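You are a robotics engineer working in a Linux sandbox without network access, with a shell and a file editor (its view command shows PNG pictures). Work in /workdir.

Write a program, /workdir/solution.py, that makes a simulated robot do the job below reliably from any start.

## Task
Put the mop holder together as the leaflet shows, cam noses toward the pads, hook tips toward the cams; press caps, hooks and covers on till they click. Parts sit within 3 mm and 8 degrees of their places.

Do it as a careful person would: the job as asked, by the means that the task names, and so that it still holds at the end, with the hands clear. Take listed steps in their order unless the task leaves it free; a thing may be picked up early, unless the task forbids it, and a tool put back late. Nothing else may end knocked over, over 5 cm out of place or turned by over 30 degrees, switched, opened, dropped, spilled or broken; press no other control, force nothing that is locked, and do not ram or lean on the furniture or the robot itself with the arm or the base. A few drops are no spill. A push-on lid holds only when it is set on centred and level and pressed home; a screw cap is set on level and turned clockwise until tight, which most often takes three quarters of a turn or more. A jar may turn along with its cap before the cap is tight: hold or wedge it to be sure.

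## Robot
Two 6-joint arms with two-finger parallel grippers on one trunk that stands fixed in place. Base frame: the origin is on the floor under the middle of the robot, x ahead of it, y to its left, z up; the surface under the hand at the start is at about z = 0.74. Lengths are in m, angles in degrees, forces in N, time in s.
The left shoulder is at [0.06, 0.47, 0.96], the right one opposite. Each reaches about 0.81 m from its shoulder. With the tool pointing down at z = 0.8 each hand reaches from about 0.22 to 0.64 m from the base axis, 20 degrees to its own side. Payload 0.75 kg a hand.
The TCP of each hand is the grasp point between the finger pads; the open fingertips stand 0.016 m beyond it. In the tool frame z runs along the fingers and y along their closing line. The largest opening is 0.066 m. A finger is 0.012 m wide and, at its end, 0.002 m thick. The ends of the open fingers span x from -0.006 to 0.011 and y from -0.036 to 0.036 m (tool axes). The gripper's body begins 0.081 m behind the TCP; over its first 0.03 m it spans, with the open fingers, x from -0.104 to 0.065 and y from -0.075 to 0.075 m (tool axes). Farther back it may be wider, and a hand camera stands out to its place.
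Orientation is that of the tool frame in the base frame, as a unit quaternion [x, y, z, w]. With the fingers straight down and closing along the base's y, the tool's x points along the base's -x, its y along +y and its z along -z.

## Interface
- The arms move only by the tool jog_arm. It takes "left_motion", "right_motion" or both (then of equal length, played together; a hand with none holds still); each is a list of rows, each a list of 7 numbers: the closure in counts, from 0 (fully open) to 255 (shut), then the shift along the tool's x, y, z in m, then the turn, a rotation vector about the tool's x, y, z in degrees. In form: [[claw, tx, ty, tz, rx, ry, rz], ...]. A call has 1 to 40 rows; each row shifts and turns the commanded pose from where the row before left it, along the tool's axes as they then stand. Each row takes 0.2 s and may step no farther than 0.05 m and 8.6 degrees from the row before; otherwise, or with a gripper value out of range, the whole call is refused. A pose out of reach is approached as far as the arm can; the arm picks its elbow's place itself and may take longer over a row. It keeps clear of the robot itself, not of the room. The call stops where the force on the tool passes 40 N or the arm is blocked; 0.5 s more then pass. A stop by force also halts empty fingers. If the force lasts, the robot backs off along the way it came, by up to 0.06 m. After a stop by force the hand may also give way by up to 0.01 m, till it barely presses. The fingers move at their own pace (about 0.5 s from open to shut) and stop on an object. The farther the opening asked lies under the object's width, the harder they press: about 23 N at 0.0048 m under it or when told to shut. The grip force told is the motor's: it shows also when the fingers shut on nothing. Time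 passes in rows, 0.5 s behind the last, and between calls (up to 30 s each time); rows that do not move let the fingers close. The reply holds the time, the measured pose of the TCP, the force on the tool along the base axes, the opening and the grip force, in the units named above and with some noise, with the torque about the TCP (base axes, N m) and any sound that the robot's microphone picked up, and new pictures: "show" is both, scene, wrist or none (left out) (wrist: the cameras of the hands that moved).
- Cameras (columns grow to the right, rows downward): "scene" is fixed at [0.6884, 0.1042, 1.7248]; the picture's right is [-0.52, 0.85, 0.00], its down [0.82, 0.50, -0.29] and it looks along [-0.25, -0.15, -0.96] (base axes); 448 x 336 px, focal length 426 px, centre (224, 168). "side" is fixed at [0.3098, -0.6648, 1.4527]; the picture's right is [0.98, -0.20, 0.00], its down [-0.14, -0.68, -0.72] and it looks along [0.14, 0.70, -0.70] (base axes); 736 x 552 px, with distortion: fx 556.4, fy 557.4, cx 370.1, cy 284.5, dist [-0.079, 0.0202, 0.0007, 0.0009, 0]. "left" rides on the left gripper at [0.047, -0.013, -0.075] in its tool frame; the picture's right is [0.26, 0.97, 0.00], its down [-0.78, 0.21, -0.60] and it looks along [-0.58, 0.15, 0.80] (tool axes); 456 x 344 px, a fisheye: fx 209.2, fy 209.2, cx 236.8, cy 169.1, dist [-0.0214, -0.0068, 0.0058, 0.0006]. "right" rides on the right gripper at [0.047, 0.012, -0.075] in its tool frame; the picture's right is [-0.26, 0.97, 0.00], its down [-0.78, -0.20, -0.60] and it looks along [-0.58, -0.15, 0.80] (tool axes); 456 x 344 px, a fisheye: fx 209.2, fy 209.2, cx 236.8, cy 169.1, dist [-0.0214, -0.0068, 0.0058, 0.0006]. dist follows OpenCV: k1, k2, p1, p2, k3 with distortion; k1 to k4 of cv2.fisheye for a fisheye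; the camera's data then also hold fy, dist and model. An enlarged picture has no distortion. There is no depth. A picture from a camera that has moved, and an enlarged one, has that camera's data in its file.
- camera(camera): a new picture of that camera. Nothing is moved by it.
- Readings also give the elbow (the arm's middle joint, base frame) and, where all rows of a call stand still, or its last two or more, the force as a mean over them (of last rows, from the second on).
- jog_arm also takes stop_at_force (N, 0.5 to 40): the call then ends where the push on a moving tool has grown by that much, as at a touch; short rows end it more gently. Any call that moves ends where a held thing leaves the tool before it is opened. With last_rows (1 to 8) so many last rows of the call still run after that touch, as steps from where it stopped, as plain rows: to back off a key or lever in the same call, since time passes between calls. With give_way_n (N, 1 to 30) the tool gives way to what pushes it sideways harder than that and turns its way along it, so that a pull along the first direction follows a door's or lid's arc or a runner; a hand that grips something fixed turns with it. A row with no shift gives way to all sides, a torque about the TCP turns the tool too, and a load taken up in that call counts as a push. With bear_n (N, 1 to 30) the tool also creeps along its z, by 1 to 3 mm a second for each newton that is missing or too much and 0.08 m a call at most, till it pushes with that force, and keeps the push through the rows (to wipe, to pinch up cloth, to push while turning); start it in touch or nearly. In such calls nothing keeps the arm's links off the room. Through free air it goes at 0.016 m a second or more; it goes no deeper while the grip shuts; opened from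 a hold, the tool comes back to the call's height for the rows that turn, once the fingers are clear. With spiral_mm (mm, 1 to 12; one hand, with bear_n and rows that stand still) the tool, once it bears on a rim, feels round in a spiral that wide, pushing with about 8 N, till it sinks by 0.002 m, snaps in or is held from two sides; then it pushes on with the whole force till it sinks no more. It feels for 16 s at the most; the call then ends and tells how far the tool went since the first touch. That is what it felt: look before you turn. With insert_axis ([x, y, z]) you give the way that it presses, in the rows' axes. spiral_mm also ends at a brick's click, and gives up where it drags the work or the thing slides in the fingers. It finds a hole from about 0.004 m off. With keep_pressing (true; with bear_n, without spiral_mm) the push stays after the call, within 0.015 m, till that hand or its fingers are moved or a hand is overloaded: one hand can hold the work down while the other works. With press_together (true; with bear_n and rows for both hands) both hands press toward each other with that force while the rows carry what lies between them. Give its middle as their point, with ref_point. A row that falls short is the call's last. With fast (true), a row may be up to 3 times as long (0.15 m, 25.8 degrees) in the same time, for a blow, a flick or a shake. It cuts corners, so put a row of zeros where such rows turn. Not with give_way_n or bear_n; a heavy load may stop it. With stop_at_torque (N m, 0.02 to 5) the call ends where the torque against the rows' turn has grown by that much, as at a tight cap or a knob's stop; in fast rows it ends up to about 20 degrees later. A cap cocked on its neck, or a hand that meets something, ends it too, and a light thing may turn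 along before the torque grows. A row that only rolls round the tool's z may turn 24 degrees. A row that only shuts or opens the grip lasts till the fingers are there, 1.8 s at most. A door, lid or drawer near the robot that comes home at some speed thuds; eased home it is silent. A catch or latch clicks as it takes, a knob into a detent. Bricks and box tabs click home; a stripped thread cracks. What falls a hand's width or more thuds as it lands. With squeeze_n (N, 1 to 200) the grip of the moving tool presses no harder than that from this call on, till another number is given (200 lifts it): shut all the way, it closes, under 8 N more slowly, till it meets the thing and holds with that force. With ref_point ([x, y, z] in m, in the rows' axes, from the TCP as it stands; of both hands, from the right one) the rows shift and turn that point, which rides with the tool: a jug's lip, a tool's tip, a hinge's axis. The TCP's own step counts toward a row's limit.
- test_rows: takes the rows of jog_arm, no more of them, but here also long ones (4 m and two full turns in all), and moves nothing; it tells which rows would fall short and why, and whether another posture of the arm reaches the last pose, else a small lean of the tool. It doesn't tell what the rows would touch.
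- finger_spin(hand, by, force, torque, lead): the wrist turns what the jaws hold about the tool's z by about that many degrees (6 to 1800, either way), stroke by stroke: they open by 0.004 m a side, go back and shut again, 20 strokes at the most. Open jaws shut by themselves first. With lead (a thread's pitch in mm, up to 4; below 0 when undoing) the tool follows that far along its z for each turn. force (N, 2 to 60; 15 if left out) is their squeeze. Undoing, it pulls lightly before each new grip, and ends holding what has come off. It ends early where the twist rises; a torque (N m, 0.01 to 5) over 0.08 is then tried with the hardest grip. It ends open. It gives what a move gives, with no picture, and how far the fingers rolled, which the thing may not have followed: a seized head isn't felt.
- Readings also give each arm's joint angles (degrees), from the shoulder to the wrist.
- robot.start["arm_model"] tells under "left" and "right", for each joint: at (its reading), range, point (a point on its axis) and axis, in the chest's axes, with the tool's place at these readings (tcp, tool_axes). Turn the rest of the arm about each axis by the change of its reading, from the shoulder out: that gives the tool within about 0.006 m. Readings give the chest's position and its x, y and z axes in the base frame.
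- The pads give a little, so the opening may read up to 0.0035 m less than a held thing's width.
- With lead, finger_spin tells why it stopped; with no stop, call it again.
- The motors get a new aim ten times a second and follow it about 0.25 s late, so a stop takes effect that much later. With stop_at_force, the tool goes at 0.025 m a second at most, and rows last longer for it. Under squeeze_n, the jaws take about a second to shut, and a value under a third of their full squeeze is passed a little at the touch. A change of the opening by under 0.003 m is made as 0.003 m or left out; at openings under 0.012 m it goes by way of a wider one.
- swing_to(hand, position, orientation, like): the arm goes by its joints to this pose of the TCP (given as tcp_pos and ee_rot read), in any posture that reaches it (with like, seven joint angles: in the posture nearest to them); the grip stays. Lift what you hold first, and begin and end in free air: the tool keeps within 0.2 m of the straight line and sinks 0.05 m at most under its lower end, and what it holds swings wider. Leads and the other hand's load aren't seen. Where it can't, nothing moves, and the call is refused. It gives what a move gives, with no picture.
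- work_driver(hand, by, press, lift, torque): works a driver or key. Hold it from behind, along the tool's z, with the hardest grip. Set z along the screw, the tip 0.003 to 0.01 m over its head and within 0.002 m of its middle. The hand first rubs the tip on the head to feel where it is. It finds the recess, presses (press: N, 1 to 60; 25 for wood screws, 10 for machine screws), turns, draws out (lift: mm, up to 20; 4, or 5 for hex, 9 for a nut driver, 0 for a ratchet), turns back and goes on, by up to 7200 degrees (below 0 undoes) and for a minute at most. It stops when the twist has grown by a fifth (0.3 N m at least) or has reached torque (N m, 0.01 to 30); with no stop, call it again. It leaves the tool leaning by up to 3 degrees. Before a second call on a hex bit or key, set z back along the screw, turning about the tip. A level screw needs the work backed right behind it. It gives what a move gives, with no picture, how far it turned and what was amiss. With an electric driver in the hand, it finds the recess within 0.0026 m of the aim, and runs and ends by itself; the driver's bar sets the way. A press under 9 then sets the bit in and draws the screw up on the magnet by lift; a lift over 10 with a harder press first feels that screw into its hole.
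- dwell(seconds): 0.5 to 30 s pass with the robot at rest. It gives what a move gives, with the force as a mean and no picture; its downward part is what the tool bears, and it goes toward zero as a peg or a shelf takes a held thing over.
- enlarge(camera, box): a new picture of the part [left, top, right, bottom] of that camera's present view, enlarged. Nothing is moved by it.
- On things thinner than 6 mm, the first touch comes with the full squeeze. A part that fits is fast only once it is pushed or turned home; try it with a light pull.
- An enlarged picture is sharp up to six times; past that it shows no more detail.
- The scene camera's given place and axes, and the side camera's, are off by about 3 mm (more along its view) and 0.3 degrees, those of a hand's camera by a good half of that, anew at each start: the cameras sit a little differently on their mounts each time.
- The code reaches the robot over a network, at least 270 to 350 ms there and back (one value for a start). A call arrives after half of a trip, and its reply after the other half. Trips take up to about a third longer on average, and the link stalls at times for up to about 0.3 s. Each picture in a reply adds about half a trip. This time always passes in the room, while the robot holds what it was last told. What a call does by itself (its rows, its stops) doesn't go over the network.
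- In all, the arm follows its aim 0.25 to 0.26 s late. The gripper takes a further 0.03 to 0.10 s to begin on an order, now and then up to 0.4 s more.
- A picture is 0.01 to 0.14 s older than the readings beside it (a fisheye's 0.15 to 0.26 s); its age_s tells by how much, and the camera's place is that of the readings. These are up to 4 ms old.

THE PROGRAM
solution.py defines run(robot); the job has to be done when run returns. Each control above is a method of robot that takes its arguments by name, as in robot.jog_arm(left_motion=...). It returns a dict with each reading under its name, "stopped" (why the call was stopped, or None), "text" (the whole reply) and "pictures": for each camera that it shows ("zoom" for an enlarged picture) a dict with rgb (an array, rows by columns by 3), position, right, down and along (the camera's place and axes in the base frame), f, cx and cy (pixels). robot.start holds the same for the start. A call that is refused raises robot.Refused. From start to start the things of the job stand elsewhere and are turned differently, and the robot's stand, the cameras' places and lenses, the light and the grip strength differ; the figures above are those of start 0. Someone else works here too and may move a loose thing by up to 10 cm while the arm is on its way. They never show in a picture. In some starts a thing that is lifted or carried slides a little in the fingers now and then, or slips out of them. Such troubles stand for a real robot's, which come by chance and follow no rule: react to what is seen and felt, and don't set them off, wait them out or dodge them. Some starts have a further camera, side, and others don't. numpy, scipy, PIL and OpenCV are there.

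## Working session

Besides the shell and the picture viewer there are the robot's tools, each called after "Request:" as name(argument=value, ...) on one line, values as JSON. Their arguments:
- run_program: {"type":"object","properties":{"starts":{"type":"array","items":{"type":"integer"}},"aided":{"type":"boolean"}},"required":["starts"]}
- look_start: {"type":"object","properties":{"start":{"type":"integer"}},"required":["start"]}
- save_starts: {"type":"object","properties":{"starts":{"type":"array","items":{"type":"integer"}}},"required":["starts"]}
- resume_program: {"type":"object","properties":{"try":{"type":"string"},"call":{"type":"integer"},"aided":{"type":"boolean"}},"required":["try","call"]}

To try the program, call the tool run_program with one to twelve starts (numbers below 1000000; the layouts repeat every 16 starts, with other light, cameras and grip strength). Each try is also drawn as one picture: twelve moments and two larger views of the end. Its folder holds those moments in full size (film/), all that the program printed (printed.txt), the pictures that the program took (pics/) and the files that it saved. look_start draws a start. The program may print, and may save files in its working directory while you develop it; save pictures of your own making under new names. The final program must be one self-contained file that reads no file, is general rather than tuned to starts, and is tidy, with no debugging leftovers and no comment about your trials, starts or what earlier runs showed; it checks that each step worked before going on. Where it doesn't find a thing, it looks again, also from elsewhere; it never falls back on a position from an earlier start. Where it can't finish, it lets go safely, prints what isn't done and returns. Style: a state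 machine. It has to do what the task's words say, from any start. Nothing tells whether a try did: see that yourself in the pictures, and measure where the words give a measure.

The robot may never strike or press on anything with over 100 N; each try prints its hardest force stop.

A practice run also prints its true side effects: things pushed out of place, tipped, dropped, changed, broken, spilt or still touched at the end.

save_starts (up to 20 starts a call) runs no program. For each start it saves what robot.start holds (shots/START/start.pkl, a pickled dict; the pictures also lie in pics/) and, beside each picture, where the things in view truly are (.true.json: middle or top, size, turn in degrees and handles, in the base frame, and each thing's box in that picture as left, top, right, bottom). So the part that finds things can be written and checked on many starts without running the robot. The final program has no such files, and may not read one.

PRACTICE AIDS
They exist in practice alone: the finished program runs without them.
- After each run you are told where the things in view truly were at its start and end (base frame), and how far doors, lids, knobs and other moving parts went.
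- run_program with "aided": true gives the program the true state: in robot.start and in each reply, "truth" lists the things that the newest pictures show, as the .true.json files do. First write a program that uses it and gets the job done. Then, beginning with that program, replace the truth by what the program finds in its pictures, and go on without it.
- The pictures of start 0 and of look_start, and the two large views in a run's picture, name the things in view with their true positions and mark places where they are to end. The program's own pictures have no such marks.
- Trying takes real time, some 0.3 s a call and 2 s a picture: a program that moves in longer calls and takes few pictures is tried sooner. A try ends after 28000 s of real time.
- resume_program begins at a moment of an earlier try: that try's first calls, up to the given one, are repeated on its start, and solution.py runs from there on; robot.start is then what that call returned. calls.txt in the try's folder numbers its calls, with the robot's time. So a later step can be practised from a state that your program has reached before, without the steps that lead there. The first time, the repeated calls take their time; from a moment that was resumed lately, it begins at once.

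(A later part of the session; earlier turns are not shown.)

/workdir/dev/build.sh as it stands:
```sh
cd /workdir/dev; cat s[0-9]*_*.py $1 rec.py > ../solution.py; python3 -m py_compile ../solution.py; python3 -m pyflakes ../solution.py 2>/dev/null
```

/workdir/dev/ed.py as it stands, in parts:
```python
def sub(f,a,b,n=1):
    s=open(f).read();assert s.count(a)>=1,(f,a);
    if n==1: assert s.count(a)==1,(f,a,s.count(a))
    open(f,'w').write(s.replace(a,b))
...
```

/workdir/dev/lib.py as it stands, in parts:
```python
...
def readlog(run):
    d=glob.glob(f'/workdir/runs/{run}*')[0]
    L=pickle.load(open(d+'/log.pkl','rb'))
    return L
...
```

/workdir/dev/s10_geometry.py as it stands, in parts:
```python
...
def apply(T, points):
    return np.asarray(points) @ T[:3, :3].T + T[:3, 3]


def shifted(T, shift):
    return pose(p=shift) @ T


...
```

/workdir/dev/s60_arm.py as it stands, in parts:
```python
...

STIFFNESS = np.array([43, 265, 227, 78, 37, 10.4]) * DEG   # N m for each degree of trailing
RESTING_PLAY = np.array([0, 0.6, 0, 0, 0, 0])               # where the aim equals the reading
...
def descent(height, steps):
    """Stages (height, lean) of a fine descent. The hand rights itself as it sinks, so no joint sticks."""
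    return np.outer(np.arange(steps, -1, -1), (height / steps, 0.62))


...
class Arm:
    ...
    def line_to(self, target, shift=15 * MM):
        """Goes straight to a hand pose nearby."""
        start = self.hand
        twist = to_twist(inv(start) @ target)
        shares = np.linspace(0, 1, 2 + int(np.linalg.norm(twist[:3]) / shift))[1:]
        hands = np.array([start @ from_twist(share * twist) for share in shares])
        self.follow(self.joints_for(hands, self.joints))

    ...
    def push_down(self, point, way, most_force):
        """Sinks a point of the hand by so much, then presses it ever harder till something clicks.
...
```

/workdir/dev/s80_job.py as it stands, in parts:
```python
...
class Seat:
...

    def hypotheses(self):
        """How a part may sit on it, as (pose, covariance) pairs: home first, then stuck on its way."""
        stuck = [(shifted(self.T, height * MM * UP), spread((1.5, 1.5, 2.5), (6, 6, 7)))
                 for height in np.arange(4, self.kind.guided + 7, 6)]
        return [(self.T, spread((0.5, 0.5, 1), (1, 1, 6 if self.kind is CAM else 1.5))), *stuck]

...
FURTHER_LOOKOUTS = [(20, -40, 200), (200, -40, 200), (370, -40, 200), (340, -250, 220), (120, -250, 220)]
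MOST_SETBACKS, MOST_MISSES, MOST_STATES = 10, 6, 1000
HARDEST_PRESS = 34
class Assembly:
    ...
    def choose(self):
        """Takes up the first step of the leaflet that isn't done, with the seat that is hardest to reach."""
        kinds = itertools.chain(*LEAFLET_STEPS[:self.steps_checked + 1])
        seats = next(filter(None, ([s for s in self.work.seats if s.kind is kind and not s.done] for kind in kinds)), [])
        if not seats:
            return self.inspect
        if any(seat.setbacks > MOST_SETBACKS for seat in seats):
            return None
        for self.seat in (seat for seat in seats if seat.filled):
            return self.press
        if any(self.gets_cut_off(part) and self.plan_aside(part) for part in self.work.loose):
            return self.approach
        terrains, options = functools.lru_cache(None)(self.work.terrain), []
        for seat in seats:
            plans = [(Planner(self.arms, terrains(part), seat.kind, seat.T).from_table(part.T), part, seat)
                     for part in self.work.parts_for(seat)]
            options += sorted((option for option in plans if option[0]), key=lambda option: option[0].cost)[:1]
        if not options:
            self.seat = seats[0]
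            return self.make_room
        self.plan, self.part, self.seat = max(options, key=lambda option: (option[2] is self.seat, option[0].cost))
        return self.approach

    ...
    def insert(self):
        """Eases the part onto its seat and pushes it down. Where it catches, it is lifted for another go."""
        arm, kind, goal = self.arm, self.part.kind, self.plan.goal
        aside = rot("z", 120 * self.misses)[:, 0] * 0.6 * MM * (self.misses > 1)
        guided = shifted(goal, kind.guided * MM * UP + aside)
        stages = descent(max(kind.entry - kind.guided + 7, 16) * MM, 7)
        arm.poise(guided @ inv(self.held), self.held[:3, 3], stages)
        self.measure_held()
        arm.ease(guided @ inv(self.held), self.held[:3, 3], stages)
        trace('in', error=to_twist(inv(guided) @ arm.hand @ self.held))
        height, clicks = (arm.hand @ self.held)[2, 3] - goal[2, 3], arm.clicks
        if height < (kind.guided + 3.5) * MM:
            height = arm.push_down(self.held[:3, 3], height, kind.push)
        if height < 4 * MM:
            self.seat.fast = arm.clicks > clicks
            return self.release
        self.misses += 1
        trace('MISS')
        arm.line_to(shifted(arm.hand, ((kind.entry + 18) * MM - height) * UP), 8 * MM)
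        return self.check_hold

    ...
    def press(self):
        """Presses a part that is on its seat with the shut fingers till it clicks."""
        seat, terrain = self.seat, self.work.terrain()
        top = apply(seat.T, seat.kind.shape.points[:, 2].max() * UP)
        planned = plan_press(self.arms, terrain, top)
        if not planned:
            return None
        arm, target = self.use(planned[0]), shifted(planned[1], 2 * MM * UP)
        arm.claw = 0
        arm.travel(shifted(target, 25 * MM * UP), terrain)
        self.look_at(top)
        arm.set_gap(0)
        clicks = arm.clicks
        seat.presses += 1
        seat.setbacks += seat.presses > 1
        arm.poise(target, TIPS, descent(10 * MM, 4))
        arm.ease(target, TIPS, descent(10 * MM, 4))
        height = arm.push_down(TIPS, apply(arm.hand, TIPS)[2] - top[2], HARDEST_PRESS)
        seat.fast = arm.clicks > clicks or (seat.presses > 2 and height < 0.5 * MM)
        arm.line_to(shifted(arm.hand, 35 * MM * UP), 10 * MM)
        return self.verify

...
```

```bash
cd /workdir && cat dev/s70_seeing.py; cat dev/rec.py dev/res.py dev/tr.sh dev/snaps.py dev/tt.py dev/jumps.py dev/ed.py
```

```text
# ---------------------------------------------------------------------------
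# Finding the rail and the parts in pictures
# ---------------------------------------------------------------------------

def spot_rail(view):
    """A rough pose of the rail: the grey bar with wood all round it."""
    cell = 4 * MM
    x, y = np.meshgrid(np.arange(0.05, 1.0, cell), np.arange(-0.7, 0.7, cell))
    ground = np.dstack([x, y, np.full_like(x, BOARD_LEVEL + 8 * MM)])
    pixels = view.project(ground)
    rgb = sample(view.smooth, pixels)
    warmth = tint(rgb) @ (0, 1, -1)
    lit = view.shows(pixels) & (rgb.mean(-1) > 0.4 * np.percentile(rgb.mean(-1), 85))
    greyness = (np.clip((0.1 - warmth) / 0.06, -1, 1) * lit).astype(np.float32)
    offsets = np.dstack(np.meshgrid(*[np.arange(-60, 61) * cell] * 2))
    found = []
    for yaw in range(-180, 0, 3):
        outside = (np.abs(offsets @ rot("z", yaw)[:2, :2]) - RAIL.points[:, :2].max(0)).max(-1)
        bar, ring = outside < -2 * MM, (outside > 6 * MM) & (outside < 36 * MM)
        score = cv2.filter2D(greyness, -1, bar / bar.sum() - ring / ring.sum(), borderType=cv2.BORDER_CONSTANT)
        found.append((score.max(), pose(rot("z", yaw), ground.reshape(-1, 3)[score.argmax()] - 8 * MM * UP)))
    score, T = max(found, key=lambda pair: pair[0])
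    return T if score > 0.7 else None


def measure_rail(view, rough, covariance):
    """The rail's level pose, either way round, or None where its edges aren't there."""
    guesses = rough, rough @ pose(rot("z", 180))
    fits = [fit_shape(view, RAIL, T, covariance, [], [(BENCH, T)], trials=4000) for T in guesses]
    fit = max(fits, key=lambda fit: fit.count)
    if fit.support < 0.6 or fit.count < 100:
        return None
    return pose(rot("z", np.arctan2(fit.T[1, 0], fit.T[0, 0]) / DEG), fit.T[:3, 3])


def locate_rail(robot, camera):
    """The rail's pose by a fixed camera: spotted in its whole view, measured in an enlarged one."""
    view = View(robot.camera(camera=camera)["pictures"][camera])
    rough = spot_rail(view)
    if rough is None:
        return None
    box = view.box(view.project(rough[:3, 3]), np.ptp(view.project(apply(rough, RAIL.points)), axis=0) / 2 + 12)
    view = View(robot.enlarge(camera=camera, box=box)["pictures"]["zoom"])
    return measure_rail(view, rough, spread(6, (0.3, 0.3, 1.5)))


def fix_hand(arm, view, rail, resting, held=()):
    """Corrects the arm's calibration, and the view's pose, by where the view shows the rail."""
    A = adjoint(inv(rail) @ arm.hand)
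    doubt = A @ (arm.calibration.doubt(arm.joints) + spread(0.8, 0.3)) @ A.T
    trials = 5000 if np.trace(doubt[3:, 3:]) > DEG ** 2 else 900
    fit = fit_shape(view, RAIL, rail, doubt, [*arm.bodies(), *held], [(BENCH, rail), *resting], trials)
    if fit.support < 0.6 or fit.count < 40:
        return False
    information = fit.information + 0.05 * np.linalg.inv(doubt)
    apparent = fit.T @ from_twist(np.linalg.solve(information, fit.pull))
    covariance = np.linalg.inv(A.T @ information @ A) * (1 + fit.count / 60) + spread(0.1, 0.05)
    arm.calibration.learn(arm.joints, rail @ inv(apparent) @ arm.hand, covariance)
    view.T = arm.hand @ arm.mount
    return True


def fix_mount(arm, view):
    """Corrects where the camera sits on the hand by where the view shows the fingers."""
    hand = arm.hand
    backdrop = (Shape(block(WOOD, 4000, 4000, -10, 0)), pose(p=BOARD_LEVEL * UP))
    fit = fit_shape(view, finger_shape(arm.gap), hand, spread(1.5, 0.1), [backdrop, arm.bodies()[1]])
    if fit.support > 0.6:
        arm.mount = inv(fit.T) @ view.T
        arm.calibration.values[18:] += to_twist(inv(hand) @ fit.T)


def balance_white(arm, view, rail):
    """Sets the gains of the hand's camera so that the rail looks grey."""
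    pixels = np.dstack(np.meshgrid(*[np.arange(4, size - 4, 4) for size in view.size]))
    owner = cast([(RAIL, rail), *arm.bodies()], view.T[:3, 3], view.rays(pixels.reshape(-1, 2)))[2]
    gains = GREY / np.median(sample(view.smooth, pixels).reshape(-1, 3)[owner == 0], 0)
    arm.white = arm.white * gains / gains.mean()


def grown(mask, pixels):
    disc = cv2.getStructuringElement(cv2.MORPH_ELLIPSE, (2 * int(pixels) + 1,) * 2)
    return cv2.dilate(mask.astype(np.uint8), disc) > 0


def colour_masks(view):
    _, red, blue = np.moveaxis(tint(view.smooth), -1, 0)
    level = view.smooth.mean(-1)
    yellowish = blue < -0.06 - 0.2 * red
    masks = {CAM: (red > 0.155) & yellowish,
             COVER: (red > 0.1) & (red + blue > 0.075) & ~yellowish,
             CAP: (red < -0.05) & (red + blue < -0.15),
             HOOK: (blue > 0.03) & (blue - red > 0.08)}
    masks[PAD] = (level < 0.52 * np.percentile(level, 75)) & (red - blue < 0.115) & ~np.any(list(masks.values()), 0)
    return masks


@dataclass(eq=False)
class Sighting:
    kind: Kind
    T: np.ndarray
    overlap: float   # of its outline with its colour
    support: float   # of its edges
    shown: float     # share of it that isn't hidden
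    information: np.ndarray   # of a twist in its own frame

    @property
    def merit(self):
        return self.overlap + 0.5 * self.support + 0.25 * self.shown

    @property
    def sound(self):
        return self.overlap > 0.66 and self.support > 0.45 and self.shown > 0.35

    @property
    def centre(self):
        return apply(self.T, self.kind.shape.centre)

    def weighed_against(self, expected, covariance):
        """The likeliest pose, given an expected one, and the chi square of their difference."""
        twist = to_twist(inv(expected) @ self.T)
        doubt = covariance + about(self.kind, self.T, spread(0.4, 0.7))
        surprise = np.linalg.solve(np.eye(6) + self.information @ doubt, self.information @ twist)
        return expected @ from_twist(covariance @ surprise), twist @ surprise

    def is_near(self, other):
        return self.kind is other.kind and np.linalg.norm(self.centre - other.centre) < 20 * MM


class Scene:
    """One picture, with what is known to be in it: the rail, the bench and the hand."""

    def __init__(self, view, rail, hand, located=True):
        self.view, self.rail = view, rail
        self.located = located   # whether the camera's pose was measured in this very picture
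        self.fixed = [(RAIL, rail), (BENCH, rail), *hand]
        self.masks = colour_masks(view)
        coarse = np.dstack(np.meshgrid(*[np.linspace(1, size - 2, size // 3) for size in view.size]))
        _, colour, owner = cast(self.fixed, view.T[:3, 3], view.rays(coarse.reshape(-1, 2)))
        dark = ((owner < 0) | (colour.max(1) < 60)).astype(np.uint8).reshape(coarse.shape[:2])
        self.dark_anyway = grown(cv2.resize(dark, tuple(view.size), interpolation=cv2.INTER_NEAREST), 6)

    def evidence(self, kind):
        """For each pixel: 1 for the kind's colour, 0 where something may hide it, else -1."""
        own = self.masks[kind] & ~self.dark_anyway if kind is PAD else self.masks[kind]
        return np.where(own, 1, np.where(np.any(list(self.masks.values()), 0), 0, -1)).astype(np.float32)

    def silhouette(self, shape, T, corner, size, scale=1.0):
        canvas = np.zeros(tuple(size[::-1]), np.float32)
        for solid in shape.solids:
            pixels = (self.view.project(apply(T, solid.points)) - corner) * scale
            cv2.fillConvexPoly(canvas, cv2.convexHull(np.rint(pixels * 8).astype(np.int32)), 1.0, shift=3)
        return canvas

    def examine(self, kind, guess, covariance, others=(), evidence=None, trials=900):
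        """Fits a part from a guess and rates the outcome."""
        view = self.view
        evidence = self.evidence(kind) if evidence is None else evidence
        fit = fit_shape(view, kind.shape, guess, covariance, [*self.fixed, *others], trials=trials)
        outline = view.project(apply(fit.T, kind.shape.points))
        step = max(1.0, np.sqrt(np.prod(np.ptp(outline, axis=0))) / 30)
        rim = 5 * MM * view.scale_at(fit.T[:3, 3])
        grid = np.dstack(np.meshgrid(*map(np.arange, outline.min(0) - rim, outline.max(0) + rim, (step, step))))
        rays, eye, part = view.rays(grid.reshape(-1, 2)), view.T[:3, 3], (kind.shape, fit.T)
        whole, visible = (cast(bodies, eye, rays)[2].reshape(grid.shape[:2]) == 0
                          for bodies in ([part], [part, *self.fixed]))
        seen = sample(evidence, grid) * view.shows(grid, 0)
        right, wrong = np.sum(seen[visible] > 0.3), np.sum(seen[visible] < -0.3)
        stray = np.sum(seen[grown(whole, rim / step) & ~whole] > 0.3)
        redundancy = 1 + fit.count * (0.08 * MM * view.scale_at(fit.T[:3, 3])) ** 2
        return Sighting(kind, fit.T, right / max(right + wrong + stray, 1), fit.support,
                        (right + wrong) / max(whole.sum(), 1), fit.information / redundancy)

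    def ground_levels(self, points):
        eye = points.mean(0) + 5 * UP
        rays = unit(points - eye)
        levels = eye[2] + cast(self.fixed[:2], eye, rays)[0] * rays[:, 2]
        return np.clip(levels, self.rail[2, 3] - 9 * MM, self.rail[2, 3] + 18 * MM)

    def unrest(self, sighting):
        """A handicap for a pose in which a part would float, sink in or topple."""
        points = apply(sighting.T, surface_points(sighting.kind.shape, 3 * MM))
        heights = points[:, 2] - self.ground_levels(points)
        feet = (points - sighting.centre)[heights < heights.min() + 2.5 * MM, :2] / MM
        overhang = -cv2.pointPolygonTest(cv2.convexHull(feet.astype(np.float32)), (0, 0), True)
        return min(0.025 * (max(abs(heights.min()) / MM - 2.5, 0) + max(overhang, 0)), 0.25)

    def footings(self, spot, radius):
        """How the ground round a spot may bear a part: (lean, level) pairs, one only where it is even."""
        around = unit(circle(1, 0))
        levels = self.ground_levels(np.vstack([spot, spot + (radius + 3 * MM) * around]))
        axis = unit(np.cross(levels[1:] @ around, UP))
        leans = (18, 36) if np.ptp(levels) > 2 * MM else ()
        return [(UPRIGHT, levels[0])] + [(Rotation.from_rotvec(lean * DEG * axis).as_matrix(), levels.min())
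                                         for lean in leans]

    def lying_guesses(self, kind, middle, footings, evidence):
        """Ways to lie on the ground that explain the kind's colour round a pixel, with their handicaps."""
        view = self.view
        cell = 0.7 * MM
        scale = 1 / (cell * view.scale_at(view.on_level(middle, footings[0][1])))
        size = np.full(2, int(3.2 * kind.shape.radius / cell))
        searched = middle + (np.dstack(np.meshgrid(*[np.arange(2 * size[0])] * 2)) - size) / scale
        patch = np.maximum(sample(evidence, searched) * view.shows(searched, 0) - 0.1, -0.7)
        guesses = []
        for rest, (lean, level) in itertools.product(kind.rests, footings):
            found = []
            for yaw in range(0, 360 // (len(kind.turns) if abs(rest[2, 2]) > 0.9 else 1), 15):
                R = lean @ rot("z", yaw) @ rest
                height = apply(kind.lying(R, np.zeros(3), level), kind.shape.centre)[2]
                T = kind.lying(R, view.on_level(middle, height), level)
                template = self.silhouette(kind.shape, T, middle - size / scale / 2, size, scale)
                _, score, _, at = cv2.minMaxLoc(cv2.matchTemplate(patch, template, cv2.TM_CCORR))
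                handicap = 0.05 * (rest is not kind.rests[0]) + 0.02 * (lean is not UPRIGHT)
                centre = view.on_level(middle + (at - size / 2) / scale, height)
                found.append((score * (1 - handicap), handicap, lean is not UPRIGHT, kind.lying(R, centre, level)))
            found.sort(key=lambda guess: -guess[0])
            turned_round = [guess for guess in found if np.trace(guess[3][:3, :3].T @ found[0][3][:3, :3]) < 0]
            guesses += found[:1] + turned_round[:1]
        best = max(guess[0] for guess in guesses)
        return [guess[1:] for guess in guesses if guess[0] > max(0, 0.7 * best)]

    def explain(self, kind, blob, evidence, expected, others):
        """The best account of a blob: a part where one is expected, or lying flat, or leaning."""
        view, tried = self.view, []
        for T, covariance in expected:
            outline = self.silhouette(kind.shape, T, 0, view.size)
            if outline[blob].sum() > 0.2 * max(min(outline.sum(), blob.sum()), 1):
                tried.append((self.examine(kind, T, covariance, others, evidence), -0.03))
        middle = np.argwhere(blob).mean(0)[::-1]
        footings = self.footings(view.on_level(middle, self.rail[2, 3] + 8 * MM), kind.shape.radius)
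        for handicap, leans, T in self.lying_guesses(kind, middle, footings, evidence):
            along_view = np.r_[view.rays(middle), 0, 0, 0] * (5 if leans else 2) * MM
            doubt = spread((2, 2, 0.5), (6, 6, 7) if leans else (0.6, 0.6, 7)) + np.outer(along_view, along_view)
            sighting = self.examine(kind, T, about(kind, T, doubt), others, evidence, 400)
            tried.append((sighting, handicap + self.unrest(sighting)))
        if not tried:
            return None
        best = max(tried, key=lambda pair: pair[0].merit - pair[1])[0]
        if 0.5 < best.overlap < 0.85:
            leaning = self.examine(kind, best.T, about(kind, best.T, spread(3, 15)), others, evidence, 3000)
            return leaning if leaning.merit > best.merit + 0.12 else best
        return best

    def faces(self, T):
        return angle_between(T[:3, 3] - self.view.T[:3, 3], self.view.rays(self.view.size / 2)) < 45

    def lacks(self, kind, T):
        """Whether the picture shows clearly that there is no part at this pose."""
        if not self.faces(T):
            return False
        inside = self.evidence(kind)[self.silhouette(kind.shape, T, 0, self.view.size) > 0]
        enough = (12 * MM * self.view.scale_at(T[:3, 3])) ** 2
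        return np.sum(inside < 0) > max(enough, 3 * np.sum(inside >= 0))

    def find(self, kind, expected=(), others=()):
        """Sightings of a kind's parts, but for the others. expected: (pose, covariance) pairs worth a try."""
        view, evidence, sightings = self.view, self.evidence(kind), []
        for shape, T in others:
            if shape is kind.shape and self.faces(T):
                known = grown(self.silhouette(shape, T, 0, view.size), 3 * MM * view.scale_at(T[:3, 3]))
                evidence[known & (evidence > 0)] = 0
        unexplained = cv2.morphologyEx((evidence > 0).astype(np.uint8), cv2.MORPH_OPEN, np.ones((3, 3)))
        for _ in range(16):
            count, labels, stats, middles = cv2.connectedComponentsWithStats(unexplained)
            spots = view.on_level(middles, self.rail[2, 3] + 8 * MM)
            areas = stats[:, cv2.CC_STAT_AREA] / np.array([view.scale_at(spot) for spot in spots]) ** 2
            wanted = on_bench(self.rail, spots) & (areas > (11 * MM) ** 2) & (np.arange(count) > 0)
            if not wanted.any():
                break
            blob = labels == np.argmax(areas * wanted)
            best = self.explain(kind, blob, evidence, expected, others)
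            if best and best.sound and on_bench(self.rail, best.centre):
                sightings.append(best)
                covered = grown(self.silhouette(kind.shape, best.T, 0, view.size), 2)
                evidence[covered & (evidence > 0)] = 0
                blob = covered if (covered & blob).any() else blob
            unexplained[blob] = 0
        return sightings


def about(kind, T, covariance):
    """A covariance about a part's centre along the base's axes, as one of its own twist."""
    A = adjoint(pose(T[:3, :3].T, kind.shape.centre))
    return A @ covariance @ A.T


def on_bench(rail, points):
    """Whether points are over the board or the strip of table round it."""
    local = apply(inv(rail), points)[..., :2]
    return np.all((local > BOARD_LOW - 42 * MM) & (local < BOARD_HIGH + (40 * MM, 15 * MM)), -1)


# ---- development recorder ----
import pickle as _pickle, time as _time, traceback as _tb
_LOG = []
_STATE = dict(call=0, pic=0, clock=0.0, truth=None)
def note(tag, **kw):
    import copy
    _LOG.append(dict(tag=tag, call=_STATE['call'], **copy.deepcopy(kw)))
class _Recorder:
    def __init__(s, robot):
        s._r = robot; s.start = robot.start; s.Refused = robot.Refused
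        _LOG.append(dict(tag='start', call=0, r=s._strip(robot.start)))
    def _strip(s, r):
        o = {k: v for k, v in r.items() if k != 'pictures'}
        o['pictures'] = {c: {a: (b if a != 'rgb' else cv2.imencode('.webp', np.ascontiguousarray(b), [cv2.IMWRITE_WEBP_QUALITY, 101])[1] if False else cv2.imencode('.png', np.ascontiguousarray(b))[1]) for a, b in p.items()} for c, p in (r.get('pictures') or {}).items()}
        return o
    def __getattr__(s, name):
        f = getattr(s._r, name)
        def g(**kw):
            r = f(**kw); _STATE['call'] += 1; _STATE['clock'] = r.get('clock', _STATE['clock'])
            if r.get('stopped') or r.get('heard'): say('    HEARD %s STOP %s' % (r.get('heard'), r.get('stopped')))
            if r.get('truth'): _STATE['truth'] = r['truth']
            _LOG.append(dict(tag='call', call=_STATE['call'], name=name, kw=kw, r=s._strip(r)))
            return r
        return g
_run = run
def run(robot):
    try: _run(_Recorder(robot))
    except Exception: _tb.print_exc(); print(_tb.format_exc())
    finally: _pickle.dump(_LOG, open('log.pkl', 'wb'))
_OUT = []
def _fmt(k, v):
    if k in ('change', 'error'): return '%s=[%s]' % (k[:3], ' '.join('%.1f' % x for x in v * np.repeat([1000, 1 / DEG], 3)))
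    if k in ('gap', 'width', 'depth', 'height'): return '%s=%.1f' % (k, v * 1000)
    if k == 'seen': return 'o%.2f s%.2f v%.2f' % (v.overlap, v.support, v.shown)
    if isinstance(v, np.ndarray): return '%s=[%s]' % (k, ' '.join('%.1f' % x for x in v.ravel()))
    if isinstance(v, float): return '%s=%.2f' % (k, v)
    return '%s=%s' % (k, v)
def say(text):
    with open('trace.txt', 'a') as f: f.write('%4d %4.0fs %s\n' % (_STATE['call'], _STATE['clock'], text))
def trace(tag, scene=None, **kw):
    say('    ' + tag + ' ' + ' '.join(_fmt(k, v) for k, v in kw.items()))
    if scene is not None and kw.get('seen') is not None:
        note('seen', what=tag, kind=kw['seen'].kind.name, T=kw['seen'].T)
if 'Assembly' in globals():
    _step = Assembly.step
    def _step2(s, state):
        extra = ''
        if state.__name__ == 'approach':
            p = s.plan; H0 = s.part.T @ p.grasp; H = p.goal @ p.grasp
            tl = lambda H: np.degrees(np.arctan2(-H[2, 0], -H[2, 2]))
            extra = '%s at %s -> %s %s c%.1f w%.0f tilt %.0f>%.0f q%s' % (s.part.kind.name, (apply(inv(s.work.rail), s.part.centre) * 1000).round(), '%.0f' % (apply(inv(s.work.rail), s.seat.T[:3, 3])[0] * 1000) + ('' if p.final else ' STOPOVER'), p.arm.side, p.cost, p.width * 1000, tl(H0), tl(H), p.arm.calibration.joints(H).round())
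        say(state.__name__.upper() + ' ' + extra)
        return _step(s, state)
    Assembly.step = _step2
    _look_at = Assembly.look_at
    def _look2(s, *a, **k):
        h0 = s.arm.hand; d = s.arm.calibration.doubt(s.arm.joints)
        sc = _look_at(s, *a, **k)
        note('look', side=s.arm.side, joints=s.arm.joints, hand0=h0, doubt=d, hand=s.arm.hand, mount=s.arm.mount, white=s.arm.white, gap=s.arm.gap, rail=s.work.rail, held=s.held, kind=s.part and s.part.kind.name,
             loose=[(p.kind.name, p.T) for p in s.work.loose], seated=[(p.kind.name, p.T) for p in s.work.seats if p.filled])
        say('      fix ' + _fmt('change', to_twist(inv(h0) @ s.arm.hand))) if np.abs(h0 - s.arm.hand).max() > 0 else None
        return sc
    Assembly.look_at = _look2
import io as _io, base64 as _b64, zlib as _zlib
def _snapshot(job, state):
    class P(_pickle.Pickler):
        def persistent_id(s, o):
            if isinstance(o, Kind): return ('global', o.name.upper())
            if isinstance(o, type) and globals().get(o.__name__) is o and o.__name__ != 'Rotation': return ('global', o.__name__)
            if o is job.robot: return ('robot', None)
            if isinstance(o, np.ndarray) and o.size > 20000: return ('none', None)
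    f = _io.BytesIO(); P(f).dump((job, state)); return _b64.b64encode(_zlib.compress(f.getvalue())).decode()
def _restore(text, robot):
    class Un(_pickle.Unpickler):
        def persistent_load(s, p): return globals()[p[1]] if p[0] == 'global' else robot if p[0] == 'robot' else None
    return Un(_io.BytesIO(_zlib.decompress(_b64.b64decode(text)))).load()
if 'Assembly' in globals():
    def _step3(s, state):
        _LOG.append(dict(tag='snap', call=_STATE['call'], state=state.__name__, text=_snapshot(s, state.__name__)))
        return _step2(s, state)
    Assembly.step = _step3
# res.py RUN call [experiment.py] : solution.py that restores the state at that call; experiment(job, state) or go on
import sys,pickle,glob,os
d=glob.glob(f'/workdir/runs/{sys.argv[1]}*')[0];c=int(sys.argv[2])
S=[e for e in pickle.load(open(d+'/log.pkl','rb')) if e['tag']=='snap' and e['call']==c]
e=S[0 if os.environ.get('FIRST') else -1];print([x['state'] for x in S])
os.system('sh /workdir/dev/build.sh')
x=open(sys.argv[3]).read() if len(sys.argv)>3 else ''
open('/workdir/solution.py','a').write('''
def go_on(job, state, until=lambda job, state: False):
    while state is not None and not until(job, state): state = job.step(state)
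    return state
def experiment(job, state):
    go_on(job, state); job.finish()
'''+x+f'''
def _run(robot):
    job, state = _restore({e["text"]!r}, robot)
    _STATE['call'] = {c}
    experiment(job, getattr(job, state))
''')
grep -vE "fix |GRASP|CARRY|ALIGN *$|INSERT|RELEASE|VERIFY|CHOOSE|SET_DOWN|${2:-XXXX}" /workdir/runs/$1*/trace.txt | cut -c1-4,11-170 | sed 's/fixed=True/F/; s/fixed=False/-/; s/  */ /g; s/depth=/d/; s/newtons=/N/; s/force=/f/; s/err=/e/; s/cha=/c/; s/gap=/g/; s/\. / /g; s/-0\.0/0/g'
import sys,glob,re
for d in sorted(glob.glob(f'/workdir/runs/{sys.argv[1]}*')):
    o=[];k=None;st=None;pend=False
    for l in open(d+'/trace.txt'):
        w=l.split()
        if w[2]=='APPROACH': k=w[3]
        if w[2] in('INSERT','PRESS'): st=w[2][0]
        if w[2]=='PRESS': o.append('P')
        if w[2]=='MISS': o.append('miss-'+k)
        if w[2]=='BAD': o.append('BAD-'+k)
        if w[2] in('RECOVER','SEARCH','TURN','MAKE_ROOM'): o.append(w[2]+'@'+w[0])
        if 'HEARD' in l and 'STOP None' not in l: o.append('STOP')
        if 'HEARD' in l and 'HEARD None' not in l: pend=w[3]
        if pend and w[2] in('push','ease','in'):
            m=re.search(r'newtons=(\d+) height=(\S+) force=\[(.*)\]',l);o.append('%s:%s%s'%(k,'' if pend=='snap' else pend,(m.group(1)+'/'+m.group(3).split()[-1]) if m else w[2]));pend=False
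    print(d.split('/')[-1],' '.join(o))
from lib import *
# truth over calls: tt.py RUN a b namepart...
L=readlog(sys.argv[1]);a,b=map(int,sys.argv[2:4])
for e in L:
    if 'r' in e and a<=e['call']<=b and e['r'].get('truth'):
        t=e['r']['truth'];t=t['things'] if isinstance(t,dict) and 'things' in t else t
        if isinstance(t,dict): t=[x for v in t.values() for x in (v['things'] if isinstance(v,dict) else v)]
        if e.get('name') in('enlarge','camera'): print(e['call'],'; '.join('%s %s y%.0f t%.0f'%(x['name'].split()[-1],(np.array(x['centre'])*1000).round().astype(int).tolist(),x['yaw'],x['tilt']) for x in t if 'centre' in x and any(n in x['name'] for n in sys.argv[4:])))
from lib import *
for d in sorted(sum([glob.glob(f'/workdir/runs/{a}*') for a in sys.argv[1:]],[])):
    L=readlog(d.split('/')[-1]);prev={};o=[];P=np.zeros((2,3))
    for e in L:
        if e['tag']!='call': continue
        r=e['r']
        if e['name']=='jog_arm': P=np.array([r[s+'_tcp_pos'] for s in('left','right')]);t=r['clock']
        if not r.get('truth'): continue
        now={}
        for x in r['truth']:
            if x['name'] in NAMES or x['name']=='holder rail': now.setdefault(x['name'],[]).append(x)
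        for n,xs in now.items():
            if len(xs)!={'screw cover':2,'holder rail':1}.get(n,3): continue
            if n in prev:
                c0,P0,ys=prev[n]
                for x,y in zip(xs,ys):
                    dp=(np.array(x['centre'])-y['centre'])*1000;dy=(x['yaw']-y['yaw']+180)%360-180
                    near=min(np.linalg.norm(P0-y['centre'],axis=1).min(),np.linalg.norm(P-x['centre'],axis=1).min())*1000
                    if (np.linalg.norm(dp)>2.5 or abs(dy)>2.5) and near>40: o.append('  %d-%d t%.0f %s at %s by %s yaw %.0f hand %.0f'%(c0,e['call'],t,n,y['centre'],dp.round(),dy,near))
            prev[n]=(e['call'],P,xs)
    print(d.split('/')[-1],*o[:int(os.environ.get('N',8))],sep='\n')
def sub(f,a,b,n=1):
    s=open(f).read();assert s.count(a)>=1,(f,a);
    if n==1: assert s.count(a)==1,(f,a,s.count(a))
    open(f,'w').write(s.replace(a,b))
def between(f,a,b,new):
    s=open(f).read();i=s.index(a);j=s.index(b,i+1);open(f,'w').write(s[:i]+new+s[j:])
```

```bash
cd /workdir && ls -t dev/*.py | head -8; ls -d runs/01[5-9]*; for r in 016 017 018 019; do echo == $r; sh dev/tr.sh $r 2>/dev/null | head -40 | cut -c1-120; done; cat dev/lib.py | head -40
```

```text
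dev/jumps.py
dev/rp.py
dev/x2.py
dev/x1.py
dev/res.py
dev/replay.py
dev/rec.py
dev/ff.py
runs/015_start33
runs/015_start34
runs/015_start36
runs/015_start41
runs/015_start42
runs/015_start44
runs/016_start42
runs/017_start42
runs/018_start42
runs/019_start41
== 016
== 017
 401 PRESS 
 408 ease e[-0.5 -0.2 -0.6 0.0 0.0 0.0]
 409 ease e[0.0 0.1 -0.2 0.0 0.0 0.0]
 410 ease e[-0.8 0.2 0.2 0.0 0.0 0.0]
 411 ease e[-0.2 -0.4 -0.4 0.0 0.0 0.0]
 413 push N4 height=2.1 f[4.5 4.2 9.0]
 415 push N9 height=1.3 f[0.3 -0.1 14.3]
 417 push N14 height=1.2 f[13.3 10.0 18.5]
 419 push N19 height=1.0 f[1.5 1.5 23.3]
 421 push N24 height=1.1 f[10.5 9.3 30.1]
 423 push N29 height=0.5 f[5.9 4.3 35.1]
 425 HEARD None STOP stopped in row 3 (right hand): the force on the tool passed its limit at 44 N (the readings are fro
== 018
 406 ease e[0.0 -0.2 -0.4 0.0 0.0 0.0]
 407 ease e[-0.6 0.5 0.8 0.0 0.0 0.0]
 408 ease e[-0.2 0.3 -0.3 0.0 0.0 0.0]
 409 ease e[-0.6 0.3 0.4 0.0 0.0 0.0]
 450 ease e[-0.4 -0.2 -1.2 0.0 0.0 0.0]
 451 ease e[-0.4 0.1 -0.4 0.0 0.0 0.0]
 452 ease e[-0.5 -0.3 -0.3 0.0 0.0 0.0]
 453 ease e[-0.1 -0.1 -0.1 0.0 0.0 0.0]
 494 ease e[-1.1 0.1 -2.6 0.0 0.0 0.0]
 495 ease e[-1.0 0.1 -0.9 0.0 0.0 0.0]
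 496 ease e[0.2 -0.1 0.3 0.0 0.0 0.0]
 497 ease e[-0.2 -0.9 -1.0 0.0 0.0 0.0]
== 019
import glob,json,pickle,time,os,sys
trace=lambda *a,**k:None
for f in sorted(glob.glob('/workdir/dev/s[0-9]*_*.py')): exec(compile(open(f).read(),f,'exec'))
from util import load,save,montage
np.set_printoptions(precision=2,suppress=True,linewidth=200)
U=np.array([1000]*3+[1/DEG]*3)
NAMES={'grip cam':CAM,'grip pad':PAD,'cam cap':CAP,'tool hook':HOOK,'screw cover':COVER}
def truth(s):
    T={}
    for c in ['scene','side','left','right']:
        for x in json.load(open(f'/workdir/shots/{s}/pics/000_{c}.true.json'))['things']:
            if x['name'] in NAMES: T[(x['name'],tuple(x['centre']))]=x
    h=max([k[1] for k in T if k[0]=='tool hook'],key=lambda c:c[1])
    rail=pose(rot('z',-90),(h[0]+0.095,h[1]+0.18,0.749));out=[]
    for x in T.values():
        k=NAMES[x['name']];R=rot('z',x['yaw'])
        if x['tilt']>60: R=R@rot('y',90)
        out.append((k,pose(R,x['centre']-R@k.shape.centre),x))
    return rail,out
def overlay(view,bodies,others=(),k=2):
    im=cv2.resize(np.clip(view.rgb,0,255).astype(np.uint8),None,fx=k,fy=k,interpolation=cv2.INTER_CUBIC)
    for i,(s,T) in enumerate(bodies):
        e=visible_edges(view,s,T,list(others)+[b for j,b in enumerate(bodies) if j!=i],5)
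        for p in e.pixels: cv2.circle(im,tuple(((p*k+(k-1)/2)*16).round().astype(int)),10,(255,0,255) if s is RAIL else (0,255,255),-1,cv2.LINE_AA,4)
    return im
def readlog(run):
    d=glob.glob(f'/workdir/runs/{run}*')[0]
    L=pickle.load(open(d+'/log.pkl','rb'))
    return L
def pic(p):
    p=dict(p);p['rgb']=cv2.imdecode(p['rgb'],1);return p
def pics(L): return [(e['call'],c,pic(p)) for e in L if 'r' in e for c,p in e['r']['pictures'].items()]
def mkview(rgb,T,focal,middle):
    v=View(dict(rgb=rgb,right=T[:3,0],down=T[:3,1],along=T[:3,2],position=T[:3,3],f=focal[0],cx=middle[0]+.5,cy=middle[1]+.5));return v
def crop(view,bodies,point,half=45,size=270,others=()):
    k=max(1,int(round(size/2/half)));im=overlay(view,bodies,others,k);u=view.project(np.asarray(point))*k
    return cv2.resize(cv2.getRectSubPix(im,(2*half*k,2*half*k),(float(u[0]),float(u[1]))),(size,size),interpolation=cv2.INTER_AREA)
```

```bash
cd /workdir && cat dev/x2.py; for r in 016 018; do echo == $r; head -50 runs/${r}*/printed.txt | cut -c1-200; done
```

```text
def experiment(job, state):
    arm = job.arm; terrain = job.work.terrain()
    for lean, force, at in ((30, 20, (10, -100)), (30, 10, (10, -100)), (0, 15, (60, -130))):
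        top = job.work.at(*at, 0)[:3, 3]; axis = arm.chain.lean_axis(top)
        R = Rotation.from_rotvec(lean * DEG * axis).as_matrix() @ rot('z', np.degrees(np.arctan2(axis[1], axis[0])) + 180) @ rot('y', 180)
        target = pose(R, top + 2 * MM * UP - R @ TIPS)
        arm.travel(shifted(target, 25 * MM * UP), terrain); arm.set_gap(0)
        arm.poise(target, TIPS, descent(10 * MM, 4)); arm.ease(target, TIPS, descent(10 * MM, 4))
        arm.line_to(shifted(target, -2.5 * MM * UP))
        q0, a0 = arm.joints.copy(), arm.aim.copy()
        Jp = arm.jacobian(apply(arm.hand, TIPS))[:3].T / DEG
        y = Jp @ -UP / STIFFNESS * force
        print('lean', lean, 'force', force, 'q', q0.round(1), 'levers z', (Jp @ -UP).round(3), 'rad', (Jp @ np.cross(UP, axis)).round(3), 'yield', y.round(2))
        y[4] = 0
        w0 = force * (Jp @ -UP)[4] / (90 * DEG)
        arm.send([a0 + y + np.eye(6)[4] * w0], 6 * MM)
        out = []
        try:
            for w in w0 + np.r_[np.arange(0, 5, .5), np.arange(5, -5.1, -.5)]:
                hand = arm.hand; keep = arm.joints - q0; keep[4] = 0; keep[0] = 0; keep[3] = 0; keep[5] = 0
                arm.send([a0 + y + keep + np.eye(6)[4] * w], 6 * MM)
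                out.append((w, w - (arm.joints - q0)[4], arm.force[2]))
        except Interrupted as e: print('stop')
        print(' '.join('%.1f:%.1f(%.0f)' % o for o in out))
        arm.send([a0]); arm.line_to(shifted(arm.hand, 40 * MM * UP))
== 016
start [0.5694, -0.0334, 0.8096] [-12.3, -11.3, 0.0] [41.1, 57.3, 0.0, 50.1, -2.4, 42.7, -85.7] None None
8 [0.5729, -0.0304, 0.8083] [-11.2, -10.2, 10.0] [41.0, 58.0, 0.0, 49.3, -2.3, 41.7, -85.8] None None
14 [0.5765, -0.0278, 0.8069] [-6.9, -6.1, 13.6] [41.0, 58.5, 0.0, 49.1, -2.3, 40.0, -85.8] None None
20 [0.5801, -0.0238, 0.8028] [-7.9, -7.3, 20.5] [41.1, 59.4, 0.0, 48.6, -2.5, 38.1, -85.8] None None
25 [0.5837, -0.0209, 0.801] [-10.3, -9.5, 28.0] [41.1, 60.0, 0.0, 48.4, -2.7, 36.2, -85.8] None None
30 [0.5867, -0.018, 0.7988] [2.7, 4.2, 1.8] [41.1, 60.6, 0.0, 48.1, -2.8, 34.7, -85.8] None stopped in row 10 (right hand): the force on the tool passed its limit at 40 N (the readings are from after 
0.0
right_finger_force: 22.3
right_joint angles: [41.1, 60.6, 0.0, 48.1, -2.8, 34.7, -85.8]
right_elbow: [0.279, -0.2789, 1.0551]
right joints allow a turn about the tool's z of: [260.0, -90.0]
chest position: [-0.0001, 0.0, 0.96]
chest axes: [[1.0, 0.0, 0.0001], [0.0, 1.0, 0.0], [-0.0001, 0.0, 1.0]]
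stops so far: 1, the hardest at 40 N
stopped in row 10 (right hand): the force on the tool passed its limit at 40 N (the readings are from after the stop); the commanded pose is now the measured one
== 018
lean 30 force 20 q [ 46.3  42.9  89.7  -2.9  18.2 -85.4] levers z [-0.001  0.575  0.328  0.002  0.107  0.002] rad [-0.002 -0.21  -0.39  -0.003 -0.186 -0.003] yield [-0.02  2.49  1.66  0.04  3.32  0.18
1.4:1.3(22) 1.9:1.8(21) 2.4:1.5(21) 2.9:1.7(22) 3.4:1.9(21) 3.9:1.6(22) 4.4:2.1(21) 4.9:1.8(21) 5.4:1.8(20) 5.9:1.4(22) 6.4:1.8(21) 5.9:0.9(23) 5.4:0.5(24) 4.9:0.1(27) 4.4:-0.4(29) 3.9:-0.1(27) 3.4:-0
lean 30 force 10 q [ 46.2  42.8  90.1  -3.   17.8 -85.4] levers z [-0.001  0.574  0.328  0.003  0.108  0.002] rad [-0.001 -0.21  -0.391 -0.003 -0.186 -0.003] yield [-0.01  1.24  0.83  0.02  1.67  0.09
0.7:0.1(16) 1.2:-0.1(18) 1.7:0.4(18) 2.2:0.6(15) 2.7:0.9(17) 3.2:0.4(15) 3.7:0.4(15) 4.2:0.6(16) 4.7:0.9(16) 5.2:0.4(15) 5.7:0.4(15) 5.2:-0.3(19) 4.7:-0.6(19) 4.2:-0.4(17) 3.7:-0.3(18) 3.2:-0.5(19) 2.
lean 0 force 15 q [ 44.6  47.8  73.1  -2.3  60.  -85.7] levers z [-0.001  0.518  0.257  0.001 -0.001 -0.   ] rad [-0.002 -0.211 -0.369 -0.002 -0.215 -0.003] yield [-0.01  1.68  0.97  0.02 -0.01 -0.  ]
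-0.0:0.1(20) 0.5:0.6(19) 1.0:0.8(16) 1.5:0.7(16) 2.0:1.2(16) 2.5:1.3(16) 3.0:1.1(17) 3.5:0.9(16) 4.0:1.2(16) 4.5:1.1(14) 5.0:1.1(14) 4.5:0.1(19) 4.0:-0.4(21) 3.5:-0.9(23) 3.0:-1.3(24) 2.5:-1.2(26) 2.0
```

```bash
cd /workdir && awk '$1>=500 && $1<=552' runs/014_start40/trace.txt | grep -E "APPROACH|grip|RELEASE|VERIFY|push|review|HEARD" | cut -c1-170; cd dev; cat > /tmp/q.py <<'E'
from lib import *
L=readlog('014_start40')
for e in L:
    if e['tag']=='call' and 544<=e['call']<=550 and e['name']=='jog_arm':
        r=e['r'];s=list(e['kw'])[0].split('_')[0]
        print(e['call'],s,len(e['kw'][s+'_motion']),e['kw'][s+'_motion'][0][0],r[s+'_tcp_pos'],r[s+'_finger_gap'],r[s+'_contact_force'],r[s+'_joint angles'])
E
PYTHONPATH=. python3 /tmp/q.py; python3 tt.py 014_start40 530 560 rail hook
```

```text
 500  807s     review kind=cam o0.86 s0.98 v0.76 misfit=[0.2 0.4 0.2 1.3] rival=0.00
 500  807s     review kind=cam o0.87 s0.96 v0.75 misfit=[0.2 0.3 0.3 3.5] rival=-0.01
 500  807s     review kind=pad o0.73 s0.89 v0.88 misfit=[0.2 0.4 0.2 0.2] rival=0.03
 506  823s     review kind=cam o0.86 s0.98 v0.75 misfit=[0.0 0.2 0.5 1.2] rival=0.01
 506  823s     review kind=pad o0.86 s0.94 v0.89 misfit=[0.1 0.2 0.1 0.1] rival=0.01
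 506  823s     review kind=pad o0.79 s0.97 v0.89 misfit=[0.2 0.6 0.3 0.3] rival=0.00
 506  823s APPROACH hook at [302. -97.  33.] -> -120 right c13.4 w8 tilt 45>45 q[ 41.  63.  48.  48.  47. -76.]
 515  842s     HEARD None STOP stopped in row 1 (right hand): the force on the tool passed its limit at 40 N (the readings are from after the stop); the commanded pose is
 519  846s APPROACH hook at [298. -96.  34.] -> -120 right c13.3 w8 tilt 45>45 q[ 41.  63.  48.  49.  46. -76.]
 529  866s     grip gap=6.9 width=8.0
 545  888s     push newtons=4 height=1.2 force=[-4.2 -4.5 9.7]
 546  890s     HEARD snap STOP None
 546  890s     push newtons=9 height=0.4 force=[2.6 4.5 12.6]
 547  891s RELEASE 
 549  895s VERIFY 
 551  896s APPROACH hook at [180. -95.  33.] -> -20 right c5.7 w12 tilt 15>15 q[ 49.  56.  49. -11.  65.  52.]
531 hook [420, -235, 782] y-90 t0; hook [420, -295, 782] y-90 t0; hook [419, -354, 802] y-91 t11
535 hook [420, -235, 782] y-90 t0; hook [420, -295, 782] y-90 t0; hook [491, 63, 815] y-89 t2; rail [516, -56, 769] y-90 t0
537 hook [420, -235, 782] y-90 t0; hook [420, -295, 782] y-90 t0; hook [489, 63, 805] y-89 t7; rail [516, -56, 769] y-90 t0
551 hook [420, -235, 782] y-90 t0; hook [420, -295, 782] y-90 t0; hook [490, 66, 785] y-89 t0; rail [515, -54, 769] y-90 t0
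555 hook [420, -235, 782] y-90 t0; hook [420, -295, 782] y-90 t0; hook [490, 66, 785] y-89 t0; rail [515, -54, 769] y-90 t0Traceback (most recent call last):
  File "/tmp/q.py", line 1, in <module>
    from lib import *
  File "/workdir/dev/lib.py", line 3, in <module>
    for f in sorted(glob.glob('/workdir/dev/s[0-9]*_*.py')): exec(compile(open(f).read(),f,'exec'))
                                                             ~~~~^^^^^^^^^^^^^^^^^^^^^^^^^^^^^^^^^^
  File "/workdir/dev/s10_geometry.py", line 6, in <module>
    import cv2
ModuleNotFoundError: No module named 'cv2'
```

```bash
cd /workdir/dev && mkdir -p bak15 && cp s[0-9]*_*.py bak15/ && python3 - <<'E'
from ed import *
sub('s60_arm.py','np.array([43, 265, 227, 78, 37, 10.4]) * DEG   #','np.array([43, 265, 227, 78, 150, 10.4]) * DEG  #')
f='s80_job.py'
sub(f,'''        stages = descent(max(kind.entry - kind.guided + 7, 16) * MM, 7)
''','''        stages, clicks = descent(max(kind.entry - kind.guided + 7, 16) * MM, 7), arm.clicks
''')
sub(f,'''        height, clicks = (arm.hand @ self.held)[2, 3] - goal[2, 3], arm.clicks
''','''        height = (arm.hand @ self.held)[2, 3] - goal[2, 3]
''')
sub(f,'''        height = arm.push_down(TIPS, apply(arm.hand, TIPS)[2] - top[2], HARDEST_PRESS)
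        seat.fast = arm.clicks > clicks or (seat.presses > 2 and height < 0.5 * MM)
        arm.line_to(shifted(arm.hand, 35 * MM * UP), 10 * MM)
''','''        arm.push_down(TIPS, apply(arm.hand, TIPS)[2] - top[2], HARDEST_PRESS)
        arm.line_to(shifted(arm.hand, 35 * MM * UP), 10 * MM)
        seat.fast = arm.clicks > clicks
''')
sub(f,'''        seat.setbacks += seat.presses > 1
''','')
sub(f,'''    def hypotheses(self):''','''    @property
    def pending(self):
        """Whether there is more to try; a part that sits right but won't click doesn't hold up the rest."""
        return not self.done and not (self.filled and self.presses >= MOST_PRESSES)

    def hypotheses(self):''')
sub(f,"if s.kind is kind and not s.done]","if s.kind is kind and s.pending]")
sub(f,"MOST_SETBACKS, MOST_MISSES, MOST_STATES = 10, 6, 1000","MOST_SETBACKS, MOST_MISSES, MOST_PRESSES, MOST_STATES = 10, 6, 5, 1000")
E
sh build.sh
```

```text
(no output)
```

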